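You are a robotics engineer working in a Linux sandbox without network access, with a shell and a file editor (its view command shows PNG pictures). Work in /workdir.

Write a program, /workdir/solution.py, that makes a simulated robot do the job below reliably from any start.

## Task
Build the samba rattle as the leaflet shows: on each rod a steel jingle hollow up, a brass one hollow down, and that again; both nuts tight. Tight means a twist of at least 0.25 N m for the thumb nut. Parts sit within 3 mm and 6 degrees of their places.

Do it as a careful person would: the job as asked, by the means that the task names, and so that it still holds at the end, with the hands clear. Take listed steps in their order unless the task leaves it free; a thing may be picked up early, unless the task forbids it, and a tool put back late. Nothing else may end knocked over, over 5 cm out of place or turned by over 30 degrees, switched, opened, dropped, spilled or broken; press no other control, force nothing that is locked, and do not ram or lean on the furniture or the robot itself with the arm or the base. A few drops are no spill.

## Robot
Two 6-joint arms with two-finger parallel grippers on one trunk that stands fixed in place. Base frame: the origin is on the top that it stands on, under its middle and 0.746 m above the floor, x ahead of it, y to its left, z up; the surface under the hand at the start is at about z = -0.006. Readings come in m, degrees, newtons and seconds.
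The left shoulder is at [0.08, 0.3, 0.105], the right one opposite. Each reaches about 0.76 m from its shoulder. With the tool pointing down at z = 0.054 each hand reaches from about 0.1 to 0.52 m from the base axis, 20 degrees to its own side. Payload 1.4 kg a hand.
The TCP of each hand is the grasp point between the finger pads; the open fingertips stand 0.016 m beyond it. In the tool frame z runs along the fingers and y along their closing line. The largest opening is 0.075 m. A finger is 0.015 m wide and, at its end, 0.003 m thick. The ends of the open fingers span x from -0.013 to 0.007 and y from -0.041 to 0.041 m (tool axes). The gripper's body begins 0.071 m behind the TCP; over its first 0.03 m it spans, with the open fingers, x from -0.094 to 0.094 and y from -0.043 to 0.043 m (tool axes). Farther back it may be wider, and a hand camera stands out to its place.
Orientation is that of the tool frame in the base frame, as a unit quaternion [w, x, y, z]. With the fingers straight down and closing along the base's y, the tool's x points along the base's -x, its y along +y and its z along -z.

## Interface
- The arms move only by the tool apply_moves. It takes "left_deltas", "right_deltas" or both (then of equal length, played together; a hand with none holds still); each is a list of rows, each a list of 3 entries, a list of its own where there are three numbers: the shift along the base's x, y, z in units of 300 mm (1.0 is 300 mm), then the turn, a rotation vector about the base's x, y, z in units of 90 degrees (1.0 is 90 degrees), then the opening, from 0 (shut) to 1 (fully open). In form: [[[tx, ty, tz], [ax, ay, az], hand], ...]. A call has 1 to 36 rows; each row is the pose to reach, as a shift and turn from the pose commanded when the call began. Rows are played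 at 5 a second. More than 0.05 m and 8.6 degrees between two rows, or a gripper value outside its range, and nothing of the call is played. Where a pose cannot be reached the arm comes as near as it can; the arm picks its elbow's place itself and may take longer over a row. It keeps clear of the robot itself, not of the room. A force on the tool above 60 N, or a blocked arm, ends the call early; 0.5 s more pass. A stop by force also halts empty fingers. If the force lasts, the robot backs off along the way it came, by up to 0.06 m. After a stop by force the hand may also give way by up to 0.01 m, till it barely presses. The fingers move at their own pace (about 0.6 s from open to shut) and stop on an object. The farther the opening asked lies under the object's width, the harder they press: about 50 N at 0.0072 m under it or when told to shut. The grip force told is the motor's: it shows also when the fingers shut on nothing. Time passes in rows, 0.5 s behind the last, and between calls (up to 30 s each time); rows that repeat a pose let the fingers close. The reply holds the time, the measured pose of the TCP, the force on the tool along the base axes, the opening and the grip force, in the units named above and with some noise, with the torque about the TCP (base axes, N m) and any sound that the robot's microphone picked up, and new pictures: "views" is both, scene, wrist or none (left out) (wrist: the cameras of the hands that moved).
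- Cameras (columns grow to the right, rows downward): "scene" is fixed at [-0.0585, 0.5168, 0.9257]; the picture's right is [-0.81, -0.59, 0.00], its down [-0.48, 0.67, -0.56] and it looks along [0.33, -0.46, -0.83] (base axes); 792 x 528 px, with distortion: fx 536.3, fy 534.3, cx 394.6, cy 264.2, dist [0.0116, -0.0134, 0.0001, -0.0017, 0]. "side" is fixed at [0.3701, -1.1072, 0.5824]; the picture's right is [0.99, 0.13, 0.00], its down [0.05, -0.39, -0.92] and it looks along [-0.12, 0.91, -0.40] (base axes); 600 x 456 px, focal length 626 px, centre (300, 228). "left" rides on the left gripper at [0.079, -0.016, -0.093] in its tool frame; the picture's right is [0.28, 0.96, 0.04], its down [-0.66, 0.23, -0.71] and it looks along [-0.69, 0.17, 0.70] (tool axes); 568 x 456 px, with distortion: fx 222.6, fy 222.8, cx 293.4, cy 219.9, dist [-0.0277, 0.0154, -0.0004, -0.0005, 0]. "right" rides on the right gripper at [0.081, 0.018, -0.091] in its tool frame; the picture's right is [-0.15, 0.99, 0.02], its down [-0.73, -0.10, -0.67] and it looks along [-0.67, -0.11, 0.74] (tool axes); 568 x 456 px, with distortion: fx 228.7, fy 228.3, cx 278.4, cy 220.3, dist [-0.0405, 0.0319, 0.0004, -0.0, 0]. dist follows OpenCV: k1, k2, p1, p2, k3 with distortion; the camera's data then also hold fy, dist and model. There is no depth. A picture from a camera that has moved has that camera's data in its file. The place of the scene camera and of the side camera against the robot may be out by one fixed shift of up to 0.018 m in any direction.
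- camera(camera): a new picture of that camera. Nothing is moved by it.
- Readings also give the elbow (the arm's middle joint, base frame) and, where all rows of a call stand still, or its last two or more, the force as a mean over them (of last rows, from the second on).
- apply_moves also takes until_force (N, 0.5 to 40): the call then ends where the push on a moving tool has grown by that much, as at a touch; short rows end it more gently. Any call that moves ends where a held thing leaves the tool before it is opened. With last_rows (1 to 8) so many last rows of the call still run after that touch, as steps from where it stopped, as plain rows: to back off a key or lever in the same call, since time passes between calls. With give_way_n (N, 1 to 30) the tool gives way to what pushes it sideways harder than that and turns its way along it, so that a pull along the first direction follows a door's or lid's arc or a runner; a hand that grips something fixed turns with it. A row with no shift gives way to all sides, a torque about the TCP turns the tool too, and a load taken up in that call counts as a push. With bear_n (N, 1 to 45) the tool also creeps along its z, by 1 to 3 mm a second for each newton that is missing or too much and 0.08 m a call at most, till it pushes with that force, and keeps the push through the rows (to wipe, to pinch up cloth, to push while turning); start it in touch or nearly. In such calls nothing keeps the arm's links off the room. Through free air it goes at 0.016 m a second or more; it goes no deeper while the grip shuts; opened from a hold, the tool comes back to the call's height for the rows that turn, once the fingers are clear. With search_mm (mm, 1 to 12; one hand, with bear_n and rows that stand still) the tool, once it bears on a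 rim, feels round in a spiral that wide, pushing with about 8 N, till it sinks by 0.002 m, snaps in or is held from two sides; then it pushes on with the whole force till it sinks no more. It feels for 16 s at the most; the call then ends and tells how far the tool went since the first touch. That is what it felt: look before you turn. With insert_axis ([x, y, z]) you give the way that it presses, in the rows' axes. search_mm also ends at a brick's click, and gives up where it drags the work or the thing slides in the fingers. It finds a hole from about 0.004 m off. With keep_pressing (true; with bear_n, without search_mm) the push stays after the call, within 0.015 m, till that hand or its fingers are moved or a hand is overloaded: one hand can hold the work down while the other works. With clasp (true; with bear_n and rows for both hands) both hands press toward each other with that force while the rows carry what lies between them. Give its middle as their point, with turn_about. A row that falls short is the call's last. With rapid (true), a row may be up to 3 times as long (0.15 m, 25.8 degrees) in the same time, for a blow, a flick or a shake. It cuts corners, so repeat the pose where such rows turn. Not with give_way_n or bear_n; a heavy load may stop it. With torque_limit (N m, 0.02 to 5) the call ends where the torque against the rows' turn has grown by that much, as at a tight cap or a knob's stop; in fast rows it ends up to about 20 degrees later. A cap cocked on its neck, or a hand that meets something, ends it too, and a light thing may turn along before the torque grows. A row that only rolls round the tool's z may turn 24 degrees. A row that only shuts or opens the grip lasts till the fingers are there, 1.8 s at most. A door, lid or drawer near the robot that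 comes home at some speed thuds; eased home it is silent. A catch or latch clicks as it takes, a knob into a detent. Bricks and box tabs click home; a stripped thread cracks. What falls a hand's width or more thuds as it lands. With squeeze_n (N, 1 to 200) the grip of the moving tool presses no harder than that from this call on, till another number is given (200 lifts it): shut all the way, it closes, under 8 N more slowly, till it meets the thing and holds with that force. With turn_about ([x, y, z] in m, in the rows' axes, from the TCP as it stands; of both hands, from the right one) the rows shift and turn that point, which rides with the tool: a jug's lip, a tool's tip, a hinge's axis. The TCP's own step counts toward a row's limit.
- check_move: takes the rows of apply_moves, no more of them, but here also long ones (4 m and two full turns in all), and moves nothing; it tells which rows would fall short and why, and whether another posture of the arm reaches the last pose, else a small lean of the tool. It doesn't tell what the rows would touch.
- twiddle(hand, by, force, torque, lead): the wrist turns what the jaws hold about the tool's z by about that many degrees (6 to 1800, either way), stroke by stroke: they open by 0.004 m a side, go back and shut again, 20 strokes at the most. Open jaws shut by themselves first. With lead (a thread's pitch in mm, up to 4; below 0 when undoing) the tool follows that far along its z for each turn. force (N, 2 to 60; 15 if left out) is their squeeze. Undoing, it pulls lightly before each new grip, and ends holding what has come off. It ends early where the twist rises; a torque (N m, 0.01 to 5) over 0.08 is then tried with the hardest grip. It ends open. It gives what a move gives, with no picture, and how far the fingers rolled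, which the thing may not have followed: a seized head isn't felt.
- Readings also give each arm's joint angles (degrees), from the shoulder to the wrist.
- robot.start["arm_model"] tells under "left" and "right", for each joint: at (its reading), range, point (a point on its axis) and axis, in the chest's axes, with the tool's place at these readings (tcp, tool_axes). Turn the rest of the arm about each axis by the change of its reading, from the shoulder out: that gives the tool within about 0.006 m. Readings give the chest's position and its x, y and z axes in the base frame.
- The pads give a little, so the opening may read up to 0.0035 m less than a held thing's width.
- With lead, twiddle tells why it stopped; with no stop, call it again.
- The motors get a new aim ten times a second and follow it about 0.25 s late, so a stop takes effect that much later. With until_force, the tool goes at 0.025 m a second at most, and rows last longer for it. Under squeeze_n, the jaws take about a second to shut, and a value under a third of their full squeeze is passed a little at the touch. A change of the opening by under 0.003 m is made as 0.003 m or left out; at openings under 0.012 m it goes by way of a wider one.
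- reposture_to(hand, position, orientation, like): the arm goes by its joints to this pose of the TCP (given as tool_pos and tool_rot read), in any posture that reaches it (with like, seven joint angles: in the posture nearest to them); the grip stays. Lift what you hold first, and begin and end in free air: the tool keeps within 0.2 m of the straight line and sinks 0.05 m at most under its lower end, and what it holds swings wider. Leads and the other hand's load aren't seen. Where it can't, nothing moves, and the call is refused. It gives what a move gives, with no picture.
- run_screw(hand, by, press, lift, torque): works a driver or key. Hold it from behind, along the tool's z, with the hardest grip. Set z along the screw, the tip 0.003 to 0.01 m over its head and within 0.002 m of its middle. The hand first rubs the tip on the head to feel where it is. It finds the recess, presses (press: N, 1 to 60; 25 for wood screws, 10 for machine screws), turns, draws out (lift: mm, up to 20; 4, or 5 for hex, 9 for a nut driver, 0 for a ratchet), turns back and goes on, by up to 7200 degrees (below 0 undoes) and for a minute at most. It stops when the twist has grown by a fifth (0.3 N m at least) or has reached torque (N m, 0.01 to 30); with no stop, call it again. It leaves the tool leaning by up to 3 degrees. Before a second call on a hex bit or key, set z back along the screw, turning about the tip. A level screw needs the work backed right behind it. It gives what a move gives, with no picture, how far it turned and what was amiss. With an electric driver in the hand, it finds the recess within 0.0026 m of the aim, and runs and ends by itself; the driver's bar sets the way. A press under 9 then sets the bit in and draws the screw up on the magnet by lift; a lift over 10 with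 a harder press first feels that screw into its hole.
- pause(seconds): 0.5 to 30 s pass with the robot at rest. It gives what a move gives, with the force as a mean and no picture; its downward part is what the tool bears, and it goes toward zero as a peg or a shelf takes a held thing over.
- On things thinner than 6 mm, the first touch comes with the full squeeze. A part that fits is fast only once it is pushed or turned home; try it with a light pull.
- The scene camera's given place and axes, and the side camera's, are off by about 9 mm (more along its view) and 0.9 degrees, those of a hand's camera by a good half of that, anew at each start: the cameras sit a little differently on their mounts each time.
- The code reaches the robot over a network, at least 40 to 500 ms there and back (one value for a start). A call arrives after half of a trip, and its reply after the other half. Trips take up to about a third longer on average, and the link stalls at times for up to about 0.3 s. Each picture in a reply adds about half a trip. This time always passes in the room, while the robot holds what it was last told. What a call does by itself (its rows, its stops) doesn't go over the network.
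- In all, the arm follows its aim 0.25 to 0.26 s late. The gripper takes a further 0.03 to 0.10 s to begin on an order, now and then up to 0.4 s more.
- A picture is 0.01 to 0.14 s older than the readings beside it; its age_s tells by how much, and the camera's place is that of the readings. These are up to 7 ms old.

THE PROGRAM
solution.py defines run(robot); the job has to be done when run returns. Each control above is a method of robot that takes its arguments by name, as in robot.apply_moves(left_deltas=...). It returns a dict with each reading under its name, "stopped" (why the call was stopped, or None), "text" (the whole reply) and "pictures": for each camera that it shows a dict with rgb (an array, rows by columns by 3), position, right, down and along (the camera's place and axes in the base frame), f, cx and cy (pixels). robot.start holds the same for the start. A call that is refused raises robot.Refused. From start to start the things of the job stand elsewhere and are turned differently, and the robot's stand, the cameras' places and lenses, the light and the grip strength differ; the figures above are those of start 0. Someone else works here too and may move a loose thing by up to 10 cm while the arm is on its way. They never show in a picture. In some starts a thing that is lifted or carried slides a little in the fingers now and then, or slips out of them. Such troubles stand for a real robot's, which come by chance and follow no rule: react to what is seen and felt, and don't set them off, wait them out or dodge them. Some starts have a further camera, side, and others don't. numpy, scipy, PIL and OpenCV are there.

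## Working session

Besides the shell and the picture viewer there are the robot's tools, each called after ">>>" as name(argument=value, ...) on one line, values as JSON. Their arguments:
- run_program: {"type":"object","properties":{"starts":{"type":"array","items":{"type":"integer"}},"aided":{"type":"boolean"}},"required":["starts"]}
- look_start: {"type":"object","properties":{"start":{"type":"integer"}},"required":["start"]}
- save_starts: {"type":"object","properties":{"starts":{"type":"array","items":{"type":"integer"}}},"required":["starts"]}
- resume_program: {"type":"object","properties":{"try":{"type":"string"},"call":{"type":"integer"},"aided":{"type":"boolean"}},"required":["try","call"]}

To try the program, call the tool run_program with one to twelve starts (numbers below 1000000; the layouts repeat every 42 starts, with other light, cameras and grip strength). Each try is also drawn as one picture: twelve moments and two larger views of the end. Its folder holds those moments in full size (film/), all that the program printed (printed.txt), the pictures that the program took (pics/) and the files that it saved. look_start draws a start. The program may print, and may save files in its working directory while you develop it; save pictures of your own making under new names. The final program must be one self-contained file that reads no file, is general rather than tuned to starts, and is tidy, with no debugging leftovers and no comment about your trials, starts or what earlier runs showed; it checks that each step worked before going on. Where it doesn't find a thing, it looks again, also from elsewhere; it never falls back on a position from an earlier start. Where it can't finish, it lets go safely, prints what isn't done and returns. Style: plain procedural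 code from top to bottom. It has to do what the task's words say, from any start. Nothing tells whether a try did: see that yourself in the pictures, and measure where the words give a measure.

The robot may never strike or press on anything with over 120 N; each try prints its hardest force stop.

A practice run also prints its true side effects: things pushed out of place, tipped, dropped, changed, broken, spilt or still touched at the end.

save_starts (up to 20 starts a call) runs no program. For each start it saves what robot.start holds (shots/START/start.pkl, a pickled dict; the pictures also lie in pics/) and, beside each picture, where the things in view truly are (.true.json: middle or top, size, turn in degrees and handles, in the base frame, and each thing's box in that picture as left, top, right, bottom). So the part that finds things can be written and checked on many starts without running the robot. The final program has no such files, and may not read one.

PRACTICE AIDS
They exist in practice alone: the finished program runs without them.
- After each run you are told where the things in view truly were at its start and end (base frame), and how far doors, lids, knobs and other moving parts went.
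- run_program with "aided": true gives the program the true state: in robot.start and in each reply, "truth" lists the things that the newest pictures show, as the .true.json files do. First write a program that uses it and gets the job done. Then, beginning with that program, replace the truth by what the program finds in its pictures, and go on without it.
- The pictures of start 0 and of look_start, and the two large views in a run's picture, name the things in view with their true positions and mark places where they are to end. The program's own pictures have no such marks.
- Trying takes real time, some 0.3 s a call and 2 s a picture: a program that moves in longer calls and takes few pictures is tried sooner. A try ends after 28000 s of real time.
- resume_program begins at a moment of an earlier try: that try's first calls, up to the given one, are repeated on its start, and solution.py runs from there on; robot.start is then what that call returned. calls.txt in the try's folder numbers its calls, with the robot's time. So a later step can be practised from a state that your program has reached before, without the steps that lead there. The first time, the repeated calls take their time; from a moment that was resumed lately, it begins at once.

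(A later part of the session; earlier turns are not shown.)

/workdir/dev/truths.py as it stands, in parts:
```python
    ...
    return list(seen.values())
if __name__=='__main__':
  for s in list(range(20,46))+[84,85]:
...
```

View /tmp/td1.png

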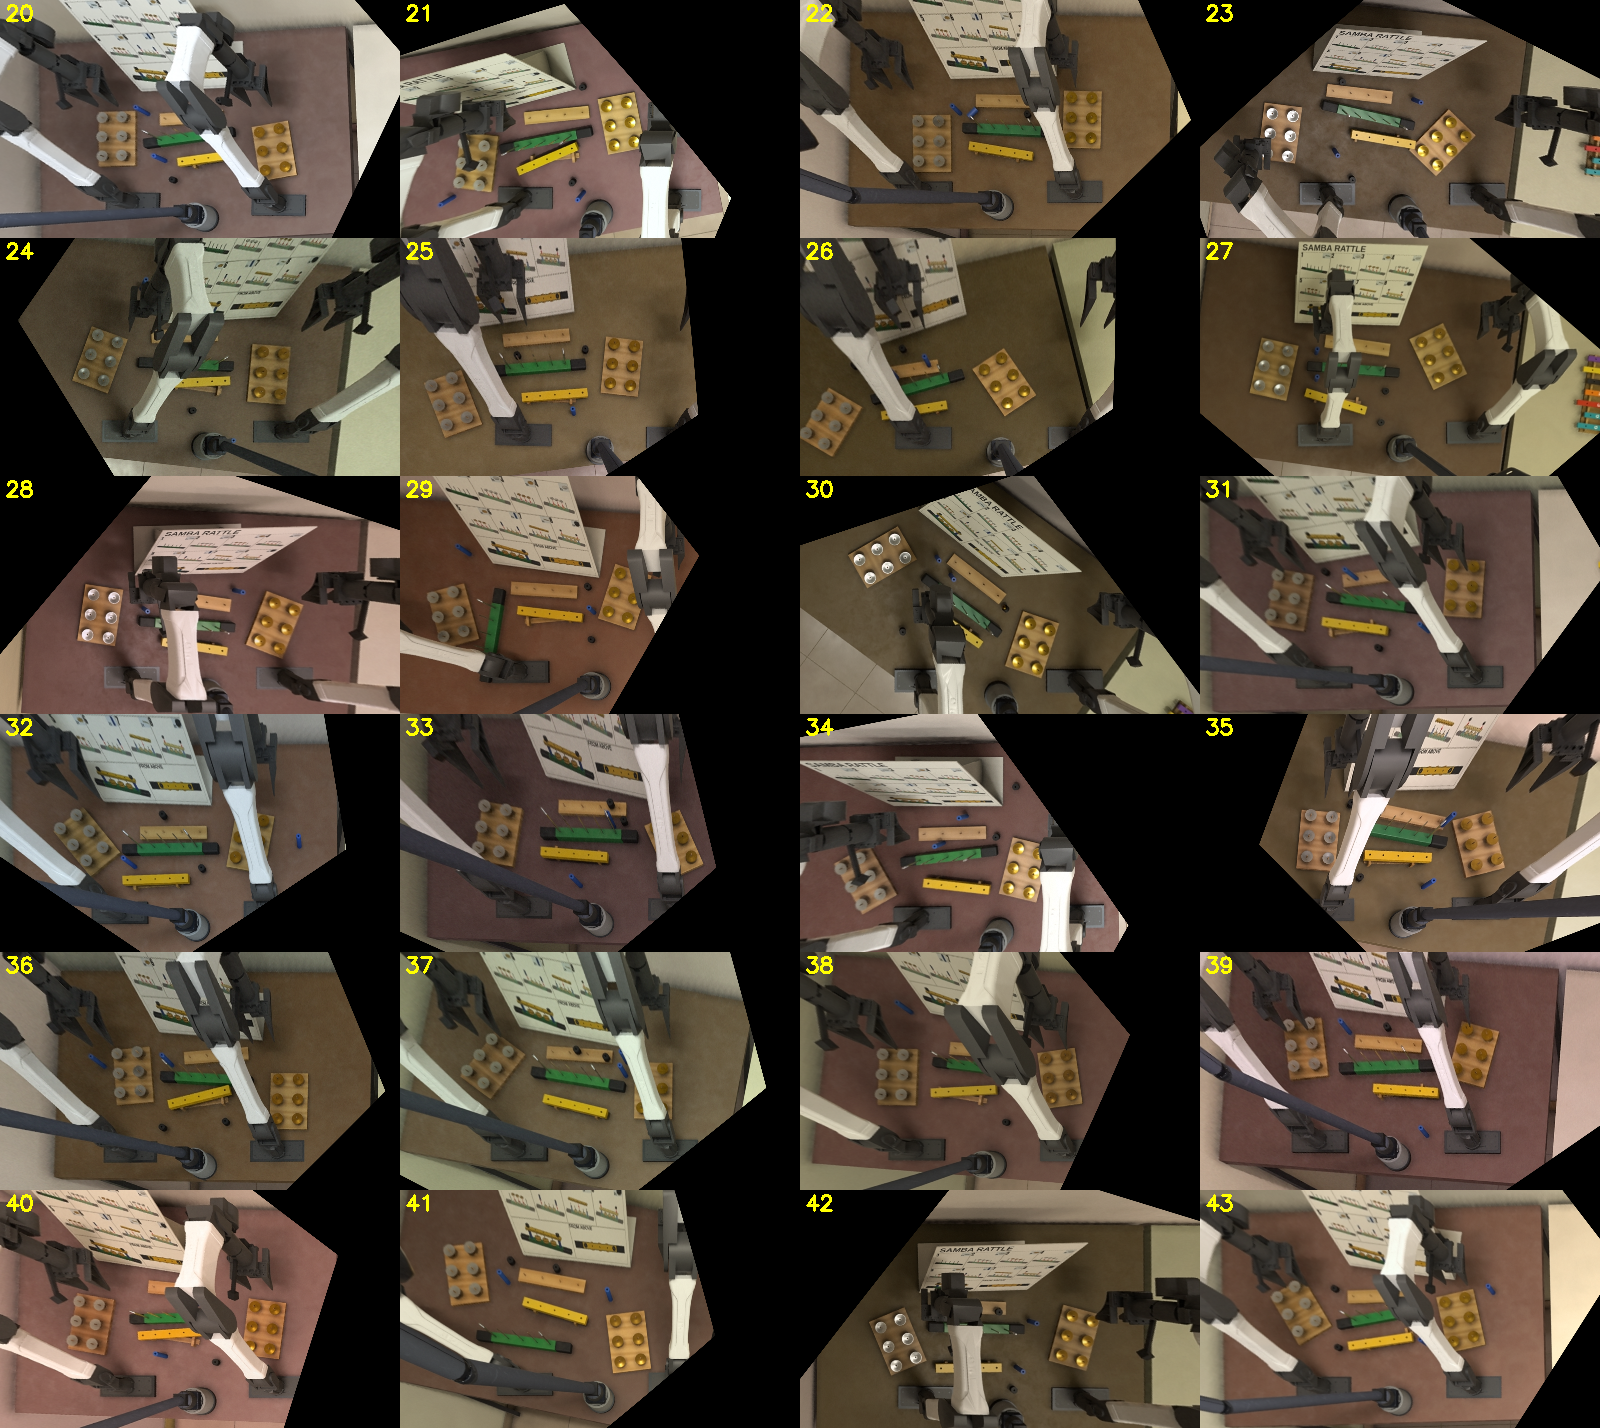

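```bash
cd /workdir; cat > dev/lib0.py <<'E'
import numpy as np, pickle, time
from scipy.spatial.transform import Rotation as Rot
LOG=[]
S={}
def rot_of(q): return Rot.from_quat([q[1],q[2],q[3],q[0]])
def down(yaw,pitch=0):
    return Rot.from_euler('z',yaw,degrees=True)*Rot.from_euler('y',180+pitch,degrees=True)
def note(r,tag):
    S['r']=r
    LOG.append((tag,{k:(v if k!='pictures' else {c:{a:b for a,b in p.items() if a!='rgb'} for c,p in v.items()}) for k,v in r.items()}))
def pose(h):
    r=S['r']; return np.array(r[h+'_tool_pos']),rot_of(r[h+'_tool_rot'])
def rel(robot,h,d,rv=(0,0,0),g=None,views=None,step=0.03,hold=0,n=None,tag='',**kw):
    if g is not None: S[h+'g']=g
    g=S.get(h+'g',1.0)
    d=np.array(d,float);rv=np.array(rv,float)
    if n is None: n=max(1,int(np.ceil(max(np.linalg.norm(d)/step,np.degrees(np.linalg.norm(rv))/7))))
    rows=[[list(d*(i+1)/n/0.3),list(rv*(i+1)/n/(np.pi/2)),g] for i in range(n)]
    rows+=[rows[-1]]*hold
    if views: kw['views']=views
    r=robot.apply_moves(**{h+'_deltas':rows},**kw)
    note(r,(tag,h,d,rv,g))
    if r['stopped']: print('STOP',r['stopped'])
    return r
def goto(robot,h,p,R,**kw):
    p0,R0=pose(h)
    r=rel(robot,h,np.array(p)-p0,(R*R0.inv()).as_rotvec(),**kw)
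    p0,R0=pose(h)
    print(h,'goto',np.round(p,4),'err',np.round((p0-p)*1000,1),np.round(np.degrees((R0*R.inv()).as_rotvec()),1),'F',r[h+'_ft_force'],'t',r['time'])
    return r
def run(robot):
    note(robot.start,'start')
    try: main(robot)
    finally: pickle.dump(LOG,open('log.pkl','wb'))
E
cat > dev/e1.py <<'E'
def main(robot):
    h='left'
    for k in range(2): r=goto(robot,h,[0.292,0.376,0.08],down(0),views='wrist' if k else None)
    print(r['text'])
    print(r.keys())
    for k in range(2): r=goto(robot,h,[0.292,0.376,0.05],down(0),views='both' if k else None)
    for ax in range(3):
        for sg in [1]*6+[-1]*8+[1]*2:
            d=np.zeros(3);d[ax]=sg*0.002
            r=rel(robot,h,d)
            print(ax,sg,r['left_tool_pos'],r['left_joint angles'],r['left_ft_force'])
    goto(robot,h,[0.3,0.35,0.15],down(0))
    goto(robot,h,[0.332,0.11,0.15],down(0),views='wrist')
    goto(robot,h,[0.332,0.11,0.11],down(0),views='wrist')
    goto(robot,h,[0.332,0.21,0.12],down(0),views='wrist')
    goto(robot,h,[0.332,0.11,0.12],down(-40),views='wrist')
    goto(robot,h,[0.40,0.11,0.12],down(-20),views='both')
    r=robot.camera(camera='side'); print(r.keys(), r['text'])
    goto(robot,h,[0.30,0.35,0.2],down(0),views='wrist',g=0.5)
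    goto(robot,h,[0.30,0.35,0.2],down(0),views='wrist',g=0.25,hold=3)
    goto(robot,h,[0.30,0.35,0.2],down(0),views='wrist',g=0.0,hold=3)
    r=robot.check_move(left_deltas=[[[1,0,0],[0,0,0],1],[[2,0,0],[0,0,0],1]]); print(r)
E
cat dev/lib0.py dev/e1.py > solution.py
```

```text
(no output)
```

>>> run_program(starts=[0], aided=true)

```text
start 0: the program ran to its end; ended at 78 s after 63 calls; force stops 0; side effects: none; picture: runs/004_start0/film.png
truly, at the start (base frame, m): rattle frame middle [0.332, 0.11, 0.038], turned -91.0 degrees; steel jingle middle [0.188, 0.419, 0.016], turned -68.0 degrees; steel jingle middle [0.261, 0.449, 0.016], turned -86.0 degrees; steel jingle middle [0.334, 0.479, 0.016], turned 107.0 degrees; steel jingle middle [0.22, 0.344, 0.016], turned 96.0 degrees; steel jingle middle [0.292, 0.376, 0.016], turned 116.0 degrees; steel jingle middle [0.364, 0.405, 0.016], turned 106.0 degrees; brass jingle middle [0.232, -0.216, 0.015], turned -103.0 degrees; brass jingle middle [0.307, -0.236, 0.015], turned 92.0 degrees; brass jingle middle [0.383, -0.256, 0.015], turned -109.0 degrees; brass jingle middle [0.211, -0.293, 0.015], turned -91.0 degrees; brass jingle middle [0.287, -0.314, 0.015], turned 72.0 degrees; brass jingle middle [0.362, -0.333, 0.015], turned -83.0 degrees; top rail middle [0.182, 0.142, 0.013], turned -89.0 degrees; spacer sleeve middle [0.359, -0.102, 0.016], turned 150.0 degrees; spacer sleeve middle [0.179, -0.051, 0.016], turned -43.0 degrees
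truly, at the end (base frame, m): rattle frame middle [0.332, 0.11, 0.038], turned -91.0 degrees; steel jingle middle [0.188, 0.419, 0.016], turned -68.0 degrees; steel jingle middle [0.261, 0.449, 0.016], turned -86.0 degrees; steel jingle middle [0.334, 0.479, 0.016], turned 107.0 degrees; steel jingle middle [0.22, 0.344, 0.016], turned 96.0 degrees; steel jingle middle [0.292, 0.376, 0.016], turned 116.0 degrees; steel jingle middle [0.364, 0.405, 0.016], turned 106.0 degrees; brass jingle middle [0.232, -0.216, 0.015], turned -103.0 degrees; brass jingle middle [0.307, -0.236, 0.015], turned 92.0 degrees; brass jingle middle [0.383, -0.256, 0.015], turned -109.0 degrees; brass jingle middle [0.211, -0.293, 0.015], turned -91.0 degrees; brass jingle middle [0.287, -0.314, 0.015], turned 72.0 degrees; brass jingle middle [0.362, -0.333, 0.015], turned -83.0 degrees; top rail middle [0.182, 0.142, 0.013], turned -89.0 degrees; spacer sleeve middle [0.359, -0.102, 0.016], turned 150.0 degrees; spacer sleeve middle [0.179, -0.051, 0.016], turned -43.0 degrees
': 'row 1, 2 (row 1: joint 4 at its end (1 is at the shoulder); short by 0.288 m and 0.0 degrees; no clear posture reaches the last pose from here)', 'truth': [{'name': 'rattle frame', 'centre': [0.332, 0.11, 0.038], 'size': [0.37, 0.037, 0.089], 'yaw': -91.0, 'tilt': 0, 'foot_top_z': [-0.006, 0.083]}, {'name': 'steel jingle', 'centre': [0.188, 0.419, 0.016], 'size': [0.044, 0.042, 0.005], 'yaw': -68.0, 'tilt': 0, 'foot_top_z': [0.014, 0.019]}, {'name': 'steel jingle', 'centre': [0.261, 0.449, 0.016], 'size': [0.044, 0.042, 0.005], 'yaw': -86.0, 'tilt': 0, 'foot_top_z': [0.014, 0.019]}, {'name': 'steel jingle', 'centre': [0.334, 0.479, 0.016], 'size': [0.044, 0.042, 0.005], 'yaw': 107.0, 'tilt': 0, 'foot_top_z': [0.014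, 0.019]}, {'name': 'steel jingle', 'centre': [0.22, 0.344, 0.016], 'size': [0.044, 0.042, 0.005], 'yaw': 96.0, 'tilt': 0, 'foot_top_z': [0.014, 0.019]}, {'name': 'steel jingle', 'centre': [0.292, 0.376, 0.016], 'size': [0.044, 0.042, 0.005], 'yaw': 116.0, 'tilt': 0, 'foot_top_z': [0.014, 0.019]}, {'name': 'steel jingle', 'centre': [0.364, 0.405, 0.016], 'size': [0.044, 0.042, 0.005], 'yaw': 106.0, 'tilt': 0, 'foot_top_z': [0.014, 0.019]}, {'name': 'brass jingle', 'centre': [0.232, -0.216, 0.015], 'size': [0.044, 0.042, 0.005], 'yaw': -103.0, 'tilt': 0, 'foot_top_z': [0.012, 0.017]}, {'name': 'brass jingle', 'centre': [0.307, -0.236, 0.015], 'size': [0.044, 0.042, 0.005], 'yaw': 92.0, 'tilt': 0, 'foot_top_z': [0.012, 0.017]}, {'name': 'brass jingle', 'centre': [0.383, -0.256, 0.015], 'size': [0.044, 0.042, 0.005], 'yaw': -109.0, 'tilt': 0, 'foot_top_z': [0.012, 0.017]}, {'name': 'brass jingle', 'centre': [0.211, -0.293, 0.015], 'size': [0.044, 0.042, 0.005], 'yaw': -91.0, 'tilt': 1, 'foot_top_z': [0.012, 0.018]}, {'name': 'brass jingle', 'centre': [0.287, -0.314, 0.015], 'size': [0.044, 0.042, 0.005], 'yaw': 72.0, 'tilt': 1, 'foot_top_z': [0.012, 0.018]}, {'name': 'brass jingle', 'centre': [0.362, -0.333, 0.015], 'size': [0.044, 0.042, 0.005], 'yaw': -83.0, 'tilt': 0, 'foot_top_z': [0.012, 0.017]}, {'name': 'top rail', 'centre': [0.182, 0.142, 0.013], 'size': [0.25, 0.032, 0.01], 'yaw': -89.0, 'tilt': 0, 'foot_top_z': [0.008, 0.018]}, {'name': 'spacer sleeve', 'centre': [0.359, -0.102, 0.016], 'size': [0.018, 0.018, 0.045], 'yaw': 150.0, 'tilt': 0, 'foot_top_z': [-0.006, 0.039]}, {'name': 'spacer sleeve', 'centre': [0.179, -0.051, 0.016], 'size': [0.018, 0.018, 0.045], 'yaw': -43.0, 'tilt': 0, 'foot_top_z': [-0.006, 0.039]}], 'pictures': {}}
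```

```bash
cd /workdir/runs/004_start0; ls . pics film; cut -c1-260 printed.txt | head -110; head -5 calls.txt
```

```text
.:
calls.txt
film
film.png
log.pkl
pics
printed.txt
solution.py

film:
00_0s.png
01_5s.png
02_17s.png
03_23s.png
04_28s.png
05_39s.png
06_44s.png
07_56s.png
08_63s.png
09_69s.png
10_77s.png
11_78s.png

pics:
000_left.json
000_left.png
000_right.json
000_right.png
000_scene.json
000_scene.png
000_side.json
000_side.png
002_left.json
002_left.png
004_left.json
004_left.png
004_scene.json
004_scene.png
063_left.json
063_left.png
065_left.json
065_left.png
066_left.json
066_left.png
067_left.json
067_left.png
069_left.json
069_left.png
069_scene.json
069_scene.png
070_side.json
070_side.png
071_left.json
071_left.png
072_left.json
072_left.png
073_left.json
073_left.png
left goto [0.292 0.376 0.08 ] err [ 1.  -0.4 -2.3] [-0.1  0.5  0.1] F [3.5, 0.4, 0.7] t 1.8
left goto [0.292 0.376 0.08 ] err [0.2 0.2 0.2] [ 0.1 -0.2 -0.2] F [2.9, -0.2, 1.3] t 2.9
time: 2.9
left_tool_pos: [0.2922, 0.3762, 0.0802]
left_tool_rot: [0.002, 0.002, 1.0, 0.001]
left_ft_force: [2.9, -0.2, 1.3]
left_torque: [-0.03, 0.01, 0.03]
left_opening: 0.0751
left_grip_force: 0.0
left_joint angles: [-15.4, 3.8, 0.0, 110.8, 65.1, 90.1, -15.6]
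left_elbow: [0.096, 0.3103, 0.3679]
right_tool_pos: [0.3967, -0.2953, 0.119]
right_tool_rot: [-0.017, 0.002, 1.0, 0.004]
right_ft_force: [0.1, 0.4, 0.0]
right_torque: [0.0, -0.01, -0.01]
right_opening: 0.0751
right_grip_force: 0.1
right_joint angles: [0.5, 26.4, 0.0, 73.8, 81.8, 89.6, 0.7]
right_elbow: [0.1968, -0.2989, 0.3419]
left joints allow a turn about the tool's z of: [100.0, -140.0]
chest position: [0.0, -0.0001, 0.105]
chest axes: [[1.0, 0.0, 0.0], [0.0, 1.0, 0.0], [0.0, 0.0, 1.0]]
dict_keys(['stopped', 'text', 'time', 'left_tool_pos', 'left_tool_rot', 'left_ft_force', 'left_torque', 'left_opening', 'left_grip_force', 'left_joint angles', 'left_elbow', 'right_tool_pos', 'right_tool_rot', 'right_ft_force', 'right_torque', 'right_opening',
left goto [0.292 0.376 0.05 ] err [2. 1. 6.] [ 0.2 -0.8 -0.1] F [0.8, -1.1, 1.4] t 4.3
left goto [0.292 0.376 0.05 ] err [-0.4  0.3  0.6] [ 0.   0.3 -0.1] F [0.2, -0.1, 0.9] t 5.5
0 1 [0.2916, 0.3759, 0.0499] [-15.3, 5.8, 0.0, 115.8, 58.5, 90.1, -15.4] [0.7, 0.3, 0.1]
0 1 [0.2919, 0.3756, 0.0482] [-15.3, 6.2, 0.0, 115.9, 58.4, 90.1, -15.3] [-1.0, -0.6, 0.3]
0 1 [0.2913, 0.3749, 0.0466] [-15.2, 6.7, 0.0, 115.9, 58.5, 90.1, -15.2] [-2.2, -0.4, 0.3]
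0 1 [0.2925, 0.3757, 0.0456] [-15.2, 7.2, 0.0, 115.6, 58.5, 90.1, -15.2] [-1.4, 0.1, -0.4]
0 1 [0.2948, 0.3754, 0.0466] [-15.1, 7.3, 0.0, 115.1, 58.5, 90.1, -15.1] [-1.8, -0.6, -0.9]
0 1 [0.2978, 0.3763, 0.0462] [-15.1, 7.9, 0.0, 114.5, 58.4, 90.1, -15.0] [-3.0, -0.3, -0.3]
0 -1 [0.2979, 0.3765, 0.0464] [-15.1, 7.9, 0.0, 114.5, 58.4, 90.1, -15.0] [-0.7, 1.1, 0.5]
0 -1 [0.2978, 0.3768, 0.0465] [-15.2, 7.8, 0.0, 114.5, 58.4, 90.1, -15.0] [1.4, 0.8, 0.2]
0 -1 [0.2965, 0.3765, 0.046] [-15.3, 7.8, 0.0, 114.7, 58.4, 90.1, -15.1] [3.1, 1.0, 0.2]
0 -1 [0.2943, 0.3766, 0.0459] [-15.4, 7.5, 0.0, 115.1, 58.5, 90.1, -15.1] [2.4, 0.8, 0.6]
0 -1 [0.2926, 0.3759, 0.0459] [-15.4, 7.1, 0.0, 115.5, 58.5, 90.1, -15.1] [2.3, 0.4, 1.3]
0 -1 [0.2897, 0.3754, 0.045] [-15.4, 6.8, 0.0, 116.2, 58.3, 90.1, -15.1] [2.5, 0.6, -0.7]
0 -1 [0.2876, 0.3751, 0.0453] [-15.4, 6.4, 0.0, 116.6, 58.4, 90.1, -15.1] [3.2, 0.2, 0.4]
0 -1 [0.2854, 0.3745, 0.0454] [-15.5, 5.9, 0.0, 117.1, 58.4, 90.1, -15.2] [3.0, 1.2, -0.5]
0 1 [0.2861, 0.3748, 0.0453] [-15.5, 5.9, 0.0, 117.1, 58.2, 90.1, -15.1] [0.7, -0.2, 0.9]
0 1 [0.286, 0.3748, 0.0452] [-15.5, 5.9, 0.0, 117.1, 58.2, 90.1, -15.2] [-0.3, -1.1, -0.6]
1 1 [0.286, 0.3757, 0.0451] [-15.7, 5.9, 0.0, 117.1, 58.2, 90.1, -15.3] [-1.4, -0.2, -0.8]
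1 1 [0.2856, 0.3767, 0.0452] [-15.9, 5.9, 0.0, 117.1, 58.2, 90.1, -15.5] [-0.5, -1.0, -0.1]
1 1 [0.2853, 0.3792, 0.0453] [-16.4, 6.0, 0.0, 117.0, 58.2, 90.1, -16.0] [-2.2, -1.2, -0.7]
1 1 [0.2864, 0.3796, 0.0459] [-16.4, 6.0, 0.0, 116.8, 58.2, 90.1, -16.0] [-2.1, -1.4, -0.3]
1 1 [0.2864, 0.3818, 0.0461] [-16.8, 6.1, 0.0, 116.6, 58.2, 90.1, -16.4] [-1.7, -1.5, -1.0]
1 1 [0.2858, 0.3839, 0.0459] [-17.3, 6.1, 0.0, 116.6, 58.2, 90.1, -16.8] [-1.3, -0.8, 0.0]
1 -1 [0.2858, 0.3835, 0.0459] [-17.2, 6.1, 0.0, 116.6, 58.2, 90.1, -16.8] [-1.9, -0.7, -0.5]
1 -1 [0.2861, 0.3827, 0.0461] [-17.0, 6.1, 0.0, 116.6, 58.2, 90.1, -16.7] [-2.0, 0.1, -0.3]
1 -1 [0.2864, 0.382, 0.046] [-16.9, 6.1, 0.0, 116.6, 58.3, 90.1, -16.6] [-1.2, 0.6, -0.3]
1 -1 [0.2869, 0.3801, 0.046] [-16.4, 6.1, 0.0, 116.6, 58.3, 90.1, -16.3] [0.8, 0.9, -0.7]
1 -1 [0.2875, 0.379, 0.0459] [-16.2, 6.1, 0.0, 116.7, 58.2, 90.1, -16.1] [0.5, -0.1, -0.4]
1 -1 [0.2878, 0.3766, 0.0461] [-15.7, 6.0, 0.0, 116.7, 58.2, 90.1, -15.6] [-0.3, 1.2, 0.2]
1 -1 [0.2881, 0.3751, 0.0461] [-15.4, 6.0, 0.0, 116.7, 58.3, 90.1, -15.3] [-0.3, 0.3, -0.8]
1 -1 [0.2888, 0.3732, 0.0459] [-15.0, 6.1, 0.0, 116.7, 58.2, 90.0, -14.9] [-1.4, 0.9, -0.2]
1 1 [0.2885, 0.3738, 0.0461] [-15.2, 6.0, 0.0, 116.7, 58.3, 90.1, -14.9] [0.8, -0.1, -0.9]
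1 1 [0.2882, 0.375, 0.0459] [-15.4, 6.1, 0.0, 116.7, 58.3, 90.1, -15.0] [-1.5, -0.9, -0.8]
2 1 [0.2879, 0.3751, 0.046] [-15.4, 6.1, 0.0, 116.6, 58.3, 90.1, -15.1] [-1.5, -1.2, 0.1]
2 1 [0.2872, 0.3743, 0.0479] [-15.4, 6.0, 0.0, 116.3, 59.0, 90.1, -15.0] [-0.6, -0.5, -1.3]
2 1 [0.2868, 0.3745, 0.0485] [-15.4, 6.0, 0.0, 116.2, 59.3, 90.1, -15.0] [-1.4, -0.4, -0.5]
2 1 [0.2868, 0.3747, 0.0504] [-15.4, 6.0, 0.0, 115.8, 59.7, 90.1, -15.0] [-0.8, -0.6, -1.0]
2 1 [0.2861, 0.3742, 0.0513] [-15.4, 6.0, 0.0, 115.7, 60.1, 90.1, -15.0] [0.2, -1.0, -1.6]
2 1 [0.2859, 0.3745, 0.0531] [-15.4, 5.8, 0.0, 115.4, 60.5, 90.1, -15.0] [-0.4, -0.1, -0.7]
2 -1 [0.2864, 0.3746, 0.0527] [-15.4, 5.9, 0.0, 115.4, 60.3, 90.1, -15.0] [-1.2, -0.2, -0.6]
2 -1 [0.2872, 0.3747, 0.0525] [-15.4, 5.8, 0.0, 115.5, 60.1, 90.1, -15.0] [0.4, 0.5, 0.1]
2 -1 [0.2889, 0.3751, 0.052] [-15.4, 5.8, 0.0, 115.5, 59.7, 90.1, -15.0] [1.6, 0.5, 0.6]
2 -1 [0.2899, 0.3755, 0.0516] [-15.4, 5.9, 0.0, 115.5, 59.4, 90.1, -15.0] [1.7, -1.0, 0.7]
2 -1 [0.2898, 0.3752, 0.0503] [-15.4, 5.9, 0.0, 115.8, 59.1, 90.1, -15.0] [0.2, 0.1, 0.2]
2 -1 [0.2909, 0.3758, 0.0494] [-15.4, 5.9, 0.0, 116.0, 58.5, 90.1, -15.0] [0.7, 0.2, 1.5]
2 -1 [0.2914, 0.3754, 0.0476] [-15.3, 5.9, 0.0, 116.4, 58.0, 90.1, -15.0] [-0.3, -0.9, 2.0]
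2 -1 [0.291, 0.3758, 0.0459] [-15.4, 5.9, 0.0, 116.7, 57.6, 90.1, -15.0] [-1.6, 0.0, 1.3]
2 1 [0.2908, 0.3754, 0.0461] [-15.4, 5.9, 0.0, 116.7, 57.6, 90.1, -15.0] [-0.2, 0.1, 1.5]
2 1 [0.2901, 0.375, 0.0464] [-15.3, 5.9, 0.0, 116.7, 57.8, 90.1, -15.0] [-0.8, -0.4, -1.2]
left goto [0.3  0.35 0.15] err [-3.   1.3 -3.3] [-0.2  1.  -0.3] F [-1.5, -0.1, -1.9] t 60.5
left goto [0.332 0.11  0.15 ] err [-1.4  1.7  4.3] [-0.6 -0.8 -0. ] F [-3.6, 3.3, -2.6] t 63.2
left goto [0.332 0.11  0.11 ] err [ 2.1 -1.2  4.1] [-0.2 -0.6 -0.1] F [2.0, -0.2, 1.4] t 64.7
left goto [0.332 0.21  0.12 ] err [-0.9 -3.9 -6.2] [0.7 0.8 0.3] F [1.1, -0.2, 1.0] t 66.7
left goto [0.332 0.11  0.12 ] err [0.3 5.9 1.8] [-0.2 -0.6  0.8] F [-4.4, 3.0, -2.1] t 68.9
left goto [0.4  0.11 0.12] err [ 7.4 -6.  -1. ] [-1.2 -2.1 -1.6] F [-7.4, 2.7, -3.2] t 70.7
dict_keys(['stopped', 'text', 'taken', 'truth', 'pictures']) taken
left goto [0.3  0.35 0.2 ] err [ 37.6 -89.  -34.7] [ 0.6  1.  -7.1] F [1.5, -1.6, 0.1] t 73.9
left goto [0.3  0.35 0.2 ] err [ 30.6 -73.8 -31. ] [ 0.2  0.7 -6. ] F [2.5, -1.1, 1.0] t 75.7
left goto [0.3  0.35 0.2 ] err [ 27.2 -65.8 -29.6] [ 0.2  0.6 -5.3] F [4.3, -1.6, 2.5] t 77.2
{'stopped': None, 'text': 'left hand would fall short: row 1, 2 (row 1: joint 4 at its end (1 is at the shoulder); short by 0.288 m and 0.0 degrees; no clear posture reaches the last pose from here)', 'left hand would fall short': 'row 1, 2 (row 1: joint 4 at 
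1 1.8 s apply_moves
2 2.9 s apply_moves
3 4.3 s apply_moves
4 5.5 s apply_moves
5 6.9 s apply_moves
```

```bash
cd /workdir; cat > dev/mont.py <<'E'
import sys,cv2,numpy as np
def mont(ims,cols,out,scale=1.0,labels=None):
    ims=[cv2.resize(i,None,fx=scale,fy=scale,interpolation=cv2.INTER_CUBIC if scale>1 else cv2.INTER_AREA) for i in ims]
    H=max(i.shape[0] for i in ims);W=max(i.shape[1] for i in ims)
    rows=(len(ims)+cols-1)//cols
    M=np.zeros((rows*H,cols*W,3),np.uint8)
    for k,i in enumerate(ims):
        i=i.copy()
        if labels: cv2.putText(i,str(labels[k]),(3,14),0,0.45,(0,255,255),1)
        M[k//cols*H:k//cols*H+i.shape[0],k%cols*W:k%cols*W+i.shape[1]]=i
    cv2.imwrite(out,M)
if __name__=='__main__':
    cols=int(sys.argv[1]);sc=float(sys.argv[2]);fs=sys.argv[3:]
    crop=None
    if ',' in fs[0]: crop=list(map(int,fs.pop(0).split(',')))
    ims=[cv2.imread(f) for f in fs]
    if crop: ims=[i[crop[1]:crop[3],crop[0]:crop[2]] for i in ims]
    mont(ims,cols,'/tmp/a.png',sc,[f.split('/')[-1][:-4] for f in fs])
E
cd runs/004_start0/pics; python3 /workdir/dev/mont.py 3 1 002_left.png 004_left.png 063_left.png 065_left.png 066_left.png 067_left.png 069_left.png 072_left.png 073_left.png
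```

```text
(no output)
```

View /tmp/a.png

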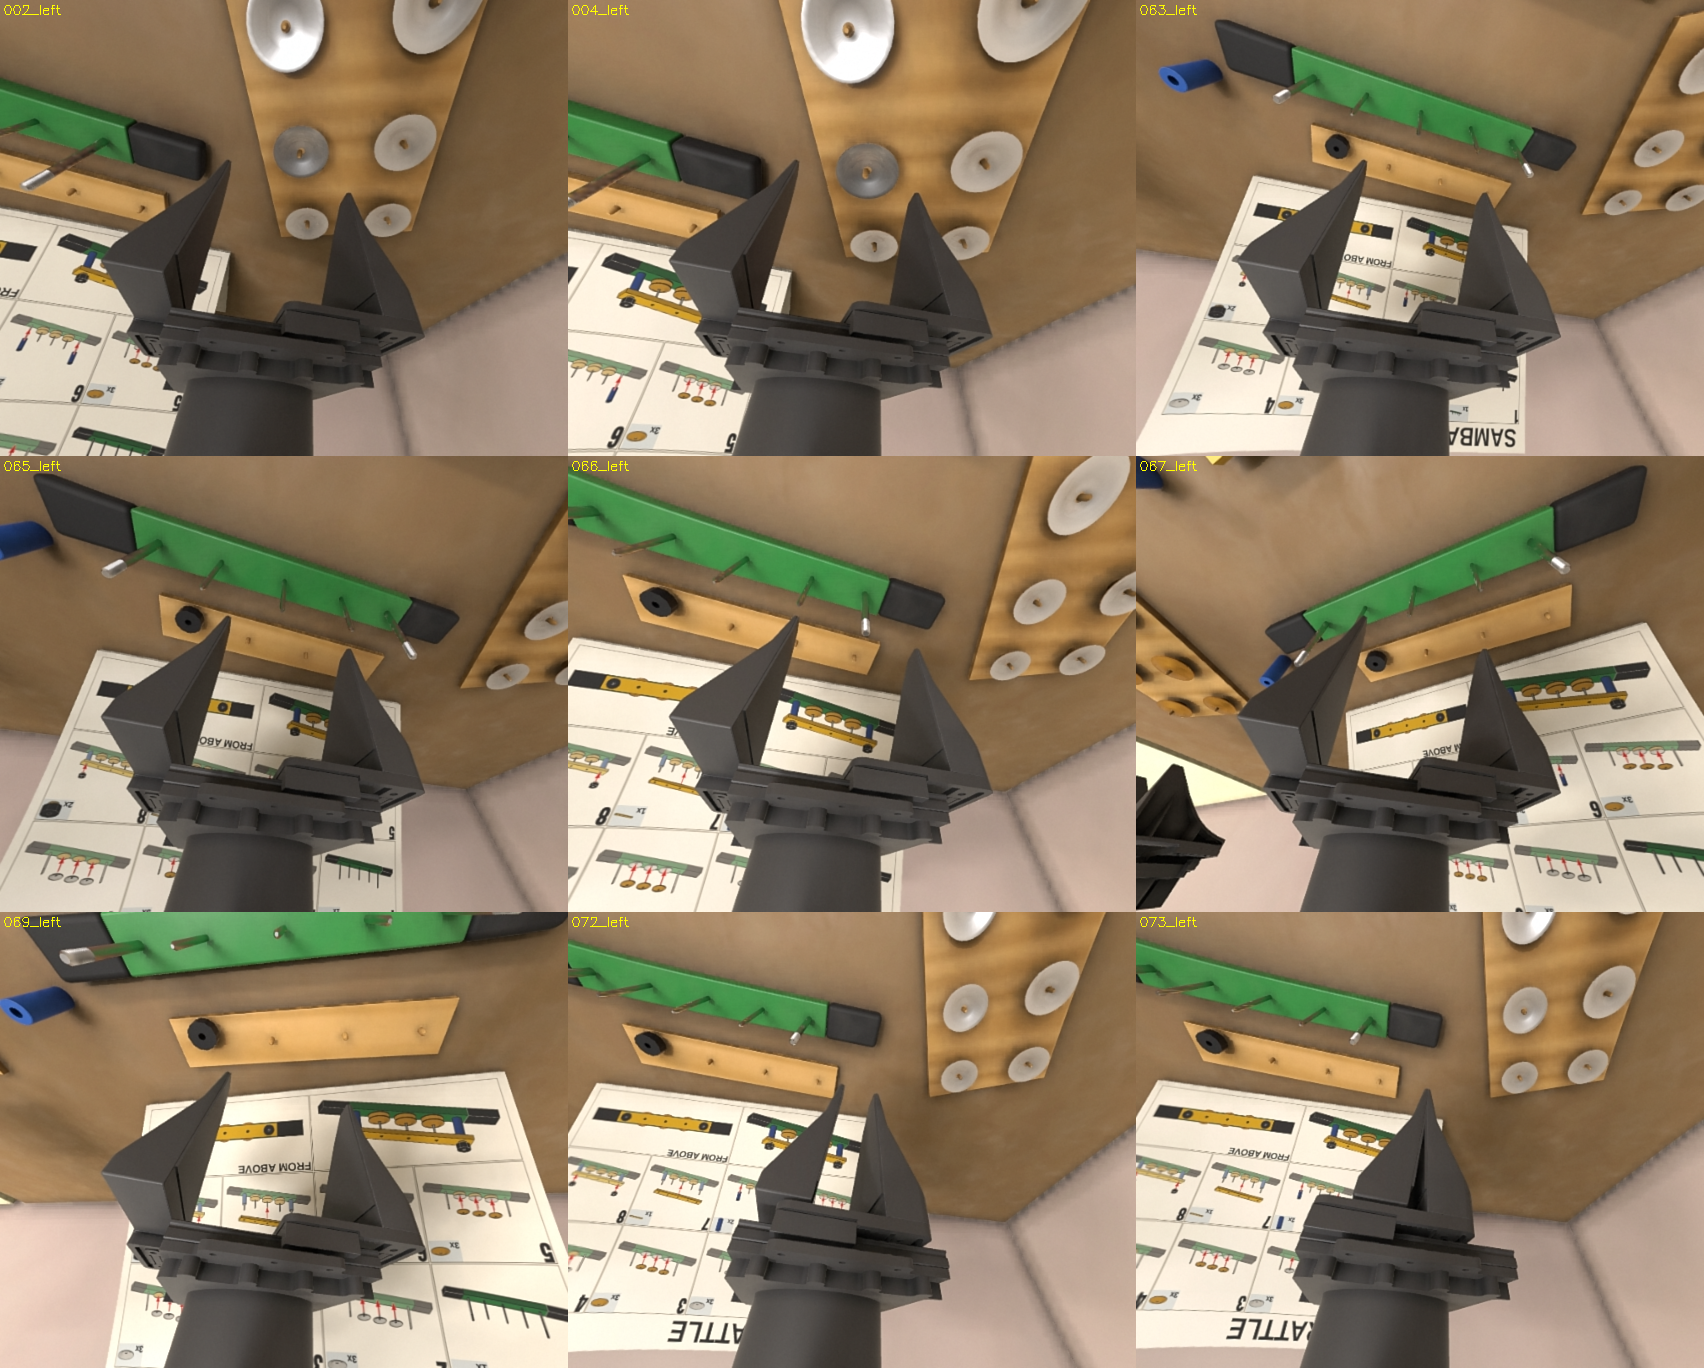

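```bash
cd /workdir; cat > dev/kin.py <<'E'
import numpy as np
from scipy.spatial.transform import Rotation as Rot
import cv2
JOINTS=[0,1,3,4,5,6]
def rodr(v): return cv2.Rodrigues(np.asarray(v,float))[0]
def logr(R): return Rot.from_matrix(R).as_rotvec()
def qmat(q): return Rot.from_quat([q[1],q[2],q[3],q[0]]).as_matrix()
def make_arm(start,h):
    m=start['arm_model'][h]; c=np.array(start['chest position'])
    ax=np.array(m['axis'])[JOINTS]
    return dict(at=np.radians(m['at'])[JOINTS],lim=np.radians(m['range'])[JOINTS],pt=np.array(m['point'])[JOINTS]+c,ax=ax/np.linalg.norm(ax,axis=1)[:,None],tcp=np.array(m['tcp'])+c,R=Rot.from_matrix(np.array(m['tool_axes']).T).as_matrix())
def fk(a,q,full=False):
    R=np.eye(3);t=np.zeros(3);A=[];P=[]
    for i in range(6):
        A.append(R@a['ax'][i]);P.append(R@a['pt'][i]+t)
        Ri=rodr(a['ax'][i]*(q[i]-a['at'][i]))
        t=t+R@(a['pt'][i]-Ri@a['pt'][i]);R=R@Ri
    p=R@a['tcp']+t
    if full: return p,R@a['R'],np.array(A),np.array(P)
    return p,R@a['R']
def ik(a,p,R,q):
    q=np.array(q,float)
    for it in range(50):
        p0,R0,A,P=fk(a,q,True)
        e=np.r_[p-p0,0.2*logr(R@R0.T)]
        if np.abs(e).max()<1e-7: break
        J=np.vstack([np.cross(A,p0-P).T,0.2*A.T])
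        dq=np.linalg.solve(J.T@J+1e-6*np.eye(6),J.T@e)
        q+=dq*min(1,0.4/np.abs(dq).max())
    return q,np.abs(e).max()<1e-5
def down(yaw,pitch=0):
    return rodr([0,0,np.radians(yaw)])@rodr([0,np.radians(180+pitch),0])
E
cat > /tmp/t.py <<'E'
import sys;sys.path.insert(0,'/workdir/dev')
from kin import *
import pickle
np.set_printoptions(precision=2,suppress=True,linewidth=200)
L=pickle.load(open('runs/004_start0/log.pkl','rb'))
st=L[0][1];a=make_arm(st,'left')
pc=np.array(st['left_tool_pos']);Rc=qmat(st['left_tool_rot'])
for k,(tag,r) in enumerate(L[1:]):
    pc=pc+tag[2];Rc=rodr(tag[3])@Rc
    q=np.radians(r['left_joint angles'])[JOINTS]
    p,R=fk(a,q)
    qc,ok=ik(a,pc,Rc,q)
    qm,ok=ik(a,np.array(r['left_tool_pos']),qmat(r['left_tool_rot']),q)
    if k<22 or k>50: print((p-r['left_tool_pos'])*1000,np.degrees(qc),np.degrees(qm-qc))
# reach map
for z in (0.02,0.08,0.11,0.15,0.2):
  for pitch in (0,-15,-30):
    ok=[]
    for r in np.arange(0.0,0.8,0.01):
        q,o=ik(a,np.array([0.06+r,0.3,z]),down(0,pitch),a['at'])
        if o and (q>a['lim'][:,0]).all() and (q<a['lim'][:,1]).all(): ok.append(r)
    print(z,pitch,min(ok) if ok else None,max(ok) if ok else None,len(ok))
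E
python3 /tmp/t.py
```

```text
[-0.1   0.14  0.  ] [-15.42   4.06 110.68  65.27  90.   -15.43] [ 0.12  0.73 -0.17 -0.08  0.01  0.23]
[-0.05  0.16  0.27] [-15.55   3.33 110.84  65.35  89.99 -15.66] [ 0.16  0.52 -0.03 -0.27  0.06  0.04]
[-0.17  0.19  0.15] [-15.58   5.12 116.02  58.64  89.94 -15.47] [ 0.09 -0.13 -0.88  0.4   0.07 -0.14]
[ 0.16 -0.13  0.05] [-15.51   5.86 116.79  57.96  89.94 -15.29] [ 0.08  0.04 -1.17  0.84  0.16 -0.26]
[ 0.56 -0.13  0.26] [-15.41   6.27 116.33  58.01  89.93 -15.18] [ 0.03 -0.44 -0.48  0.53  0.13 -0.31]
[-0.25 -0.05 -0.02] [-15.3    6.67 115.88  58.06  89.93 -15.07] [-0.03 -0.45 -0.02  0.33  0.08 -0.37]
[-0.4  -0.07 -0.28] [-15.2    7.08 115.42  58.11  89.93 -14.97] [-0.02 -0.46  0.47  0.32  0.09 -0.37]
[-0.48 -0.57 -0.23] [-15.1    7.48 114.96  58.17  89.93 -14.87] [-0.24 -0.17  0.45  0.41  0.07 -0.47]
[-0.04 -0.05  0.05] [-14.99   7.89 114.49  58.23  89.93 -14.77] [-0.09 -0.56  0.59  0.27  0.2  -0.32]
[ 0.01 -0.2   0.  ] [-14.89   8.29 114.03  58.29  89.93 -14.67] [-0.25 -0.38  0.46  0.11  0.17 -0.36]
[-0.09 -0.4  -0.2 ] [-14.99   7.89 114.49  58.23  89.93 -14.77] [-0.19 -0.06  0.02  0.12  0.14 -0.31]
[-0.03 -0.26  0.1 ] [-15.1    7.48 114.96  58.17  89.93 -14.87] [-0.15  0.33 -0.46  0.2   0.14 -0.27]
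[ 0.06  0.24 -0.07] [-15.2    7.08 115.42  58.11  89.93 -14.97] [-0.11  0.73 -0.75  0.35  0.09 -0.11]
[-0.14 -0.07 -0.04] [-15.3    6.67 115.88  58.06  89.93 -15.07] [-0.12  0.81 -0.78  0.41  0.12 -0.12]
[-0.2   0.14  0.19] [-15.41   6.27 116.33  58.01  89.93 -15.18] [ 0.03  0.94 -0.9   0.51  0.15  0.14]
[ 0.02 -0.1  -0.24] [-15.51   5.86 116.79  57.96  89.94 -15.29] [ 0.03  0.93 -0.64  0.4   0.07  0.15]
[-0.05 -0.39 -0.24] [-15.62   5.46 117.24  57.92  89.94 -15.39] [ 0.09  0.87 -0.64  0.46  0.07  0.2 ]
[-0.19  0.07 -0.1 ] [-15.73   5.05 117.69  57.88  89.94 -15.5 ] [ 0.19  0.79 -0.57  0.47  0.07  0.31]
[-0.09 -0.08 -0.16] [-15.62   5.46 117.24  57.92  89.94 -15.39] [ 0.13  0.52 -0.25  0.39  0.18  0.24]
[ 0.01 -0.01 -0.06] [-15.51   5.86 116.79  57.96  89.94 -15.29] [-0.05  0.13  0.21  0.35  0.07  0.06]
[-0.25 -0.04  0.04] [-15.9    5.98 116.66  57.98  89.94 -15.67] [0.21 0.05 0.32 0.29 0.18 0.44]
[-0.12 -0.1  -0.06] [-16.29   6.09 116.53  57.99  89.94 -16.06] [ 0.38 -0.09  0.46  0.3   0.18  0.61]
[-0.04 -0.12 -0.24] [-15.51   5.86 116.79  57.96  89.94 -15.29] [ 0.2   0.08 -0.18 -0.07  0.19  0.32]
[ 0.31 -0.33 -0.03] [-10.2    3.57  95.31  81.27  89.8  -10.31] [-0.15  0.43  0.39  0.08  0.17 -0.38]
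[ 0.18 -0.26 -0.08] [31.2  22.01 71.65 85.56 90.48 31.42] [-0.35 -1.16  1.33 -0.37 -0.56 -0.58]
[-0.22 -0.31  0.19] [31.34 22.55 81.15 76.51 90.56 31.57] [-0.3  -1.15  0.3   0.04 -0.45 -0.64]
[ 0.46  0.05 -0.15] [16.37 13.25 92.2  75.22 90.65 16.71] [ 0.37  0.02  0.22  0.06 -0.22  0.38]
[ 0.01 -0.09 -0.29] [35.09 22.82 77.98 78.85 90.09 -4.91] [-0.37 -1.09  1.25 -0.47  0.09  0.48]
[-0.1  -0.44  0.01] [28.59 40.25 51.48 88.55 89.84  7.73] [ 0.02 -1.59  2.24 -3.36  0.1  -0.69]
[-0.    0.02  0.05] [-10.39   6.97  80.46  95.19  90.72  -9.66] [18.49  6.21  0.38 -8.13 -0.23 10.65]
[ 0.54 -0.39 -0.2 ] [-31.36   8.93  69.53 103.26  90.34 -23.55] [ 36.6    2.04  13.08 -16.14  -0.13  22.82]
[ 0.27 -0.39  0.03] [-47.26  20.43  46.06 114.82  89.99 -33.5 ] [ 51.   -10.42  37.35 -27.66   0.23  31.97]
0.02 0 0.0 0.46 47
0.02 -15 0.01 0.53 53
0.02 -30 0.06 0.59 54
0.08 0 0.02 0.42 41
0.08 -15 0.03 0.5 48
0.08 -30 0.03 0.5700000000000001 55
0.11 0 0.05 0.4 36
0.11 -15 0.04 0.49 46
0.11 -30 0.04 0.56 53
0.15 0 0.11 0.34 24
0.15 -15 0.07 0.46 40
0.15 -30 0.05 0.53 49
0.2 0 None None 0
0.2 -15 0.13 0.4 28
0.2 -30 0.08 0.5 43
```

```bash
cd /workdir; cat > dev/lib1.py <<'E'
import pickle, time
LOG=[]
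S={}
ARM={}
def note(r,tag):
    if 'left_tool_pos' in r: S['r']=r
    LOG.append((tag,{h:ARM[h]['q'].copy() for h in ARM},{k:(v if k!='pictures' else {c:{a:b for a,b in p.items()} for c,p in v.items()}) for k,v in {**S['r'],**r}.items()}))
def pose(h):
    r=S['r']; return np.array(r[h+'_tool_pos']),qmat(r[h+'_tool_rot'])
def joints(h): return np.radians(S['r'][h+'_joint angles'])[JOINTS]
def play(h,qs,g=None,tag='',**kw):
    a=ARM[h]
    if g is not None: a['g']=g
    views=kw.pop('views',None)
    for i in range(0,len(qs),36):
        p0,R0=fk(a,a['q']); rows=[]
        for q in qs[i:i+36]:
            p,R=fk(a,q); rows.append([list((p-p0)/0.3),list(logr(R@R0.T)/(np.pi/2)),a['g']])
        if views and i+36>=len(qs): kw['views']=views
        r=S['robot'].apply_moves(**{h+'_deltas':rows},**kw)
        a['q']=np.array(q)
        note(r,(tag,h))
        if r['stopped']: print('STOP',r['stopped'])
    return r
def jpath(h,q1,step=0.035):
    a=ARM[h];q0=a['q']
    P=[fk(a,q0+(q1-q0)*t) for t in np.linspace(0,1,11)]
    d=max(max(np.linalg.norm(P[i+1][0]-P[i][0])/step,np.linalg.norm(logr(P[i+1][1]@P[i][1].T))/np.radians(7)) for i in range(10))*10
    n=max(1,int(np.ceil(d)))
    return [q0+(q1-q0)*(i+1)/n for i in range(n)]
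def solve(h,p,R):
    a=ARM[h];q,ok=ik(a,np.array(p,float),R,a['q'])
    return q if ok and (q>a['lim'][:,0]+0.03).all() and (q<a['lim'][:,1]-0.03).all() else None
def go(h,p,R,hold=0,step=0.035,**kw):
    q=solve(h,p,R)
    if q is None: print('unreachable',h,p); return None
    return play(h,jpath(h,q,step)+[q]*hold,**kw)
def run(robot):
    S['robot']=robot;S['r']=robot.start
    for h in ('left','right'):
        a=ARM[h]=make_arm(robot.start,h)
        a['q']=ik(a,*pose(h),joints(h))[0];a['g']=1.0
    note(robot.start,'start')
    try: main(robot)
    finally: pickle.dump(LOG,open('log.pkl','wb'))
E
cat > dev/e2.py <<'E'
def main(robot):
    rng=np.random.default_rng(1)
    T=robot.start['truth']
    fr=[t for t in T if t['name']=='rattle frame'][0]
    for h in ('left','right'):
        a=ARM[h];base=a['pt'][0];q0=a['q'].copy()
        tg=[np.mean([t['centre'] for t in T if t['name']==('steel jingle' if h=='left' else 'brass jingle')],0),np.array(fr['centre']),np.array(fr['centre'])-[0.06,0,0]]
        n=0
        while n<30:
            c=tg[n//10]+np.r_[rng.uniform(-0.04,0.04,2),0]
            az=np.degrees(np.arctan2(c[1]-base[1],c[0]-base[0]))
            R=down(az+rng.uniform(-105,105),rng.uniform(-25,25))@rodr([rng.uniform(-0.3,0.3),0,0])
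            look=R@np.array([-0.55,0,0.83])
            p=c-look*rng.uniform(0.2,0.33)-R@np.array([0.08,0,-0.092])
            if p[2]<(0.075 if n<10 else 0.135): continue
            q=solve(h,p,R)
            if q is None: continue
            path=jpath(h,q)
            pts=np.array([(lambda pr:pr[0]+np.array([[0,0.04,0.016],[0,-0.04,0.016],[-0.094,0.05,-0.07],[-0.094,-0.05,-0.07],[0.1,0,-0.08]])@pr[1].T)(fk(a,x)) for x in path]).reshape(-1,3)
            mid=np.abs(pts[:,1]-fr['centre'][1])<0.2
            if (pts[:,2]<0.055).any() or (mid&((pts[:,2]<0.108)|(pts[:,0]>fr['centre'][0]+0.15))).any() or (pts[:,1]*np.sign(base[1])<-0.16).any() or (np.hypot(pts[:,0],pts[:,1])<0.13).any(): continue
            play(h,path+[q],views='wrist',tag='cal')
            n+=1
            if n==10: play(h,jpath(h,solve(h,[0.28,base[1]*1.15,0.16],down(0,-10))))
        play(h,jpath(h,solve(h,[0.3,base[1]*1.3,0.16],down(np.sign(base[1])*30,-10))))
        for g in (0.75,0.5,0.25,0.0,1.0):
            play(h,[a['q']]*4,g=g,views='wrist',tag='grip')
E
cat dev/kin.py dev/lib1.py dev/e2.py > solution.py
```

```text
(no output)
```

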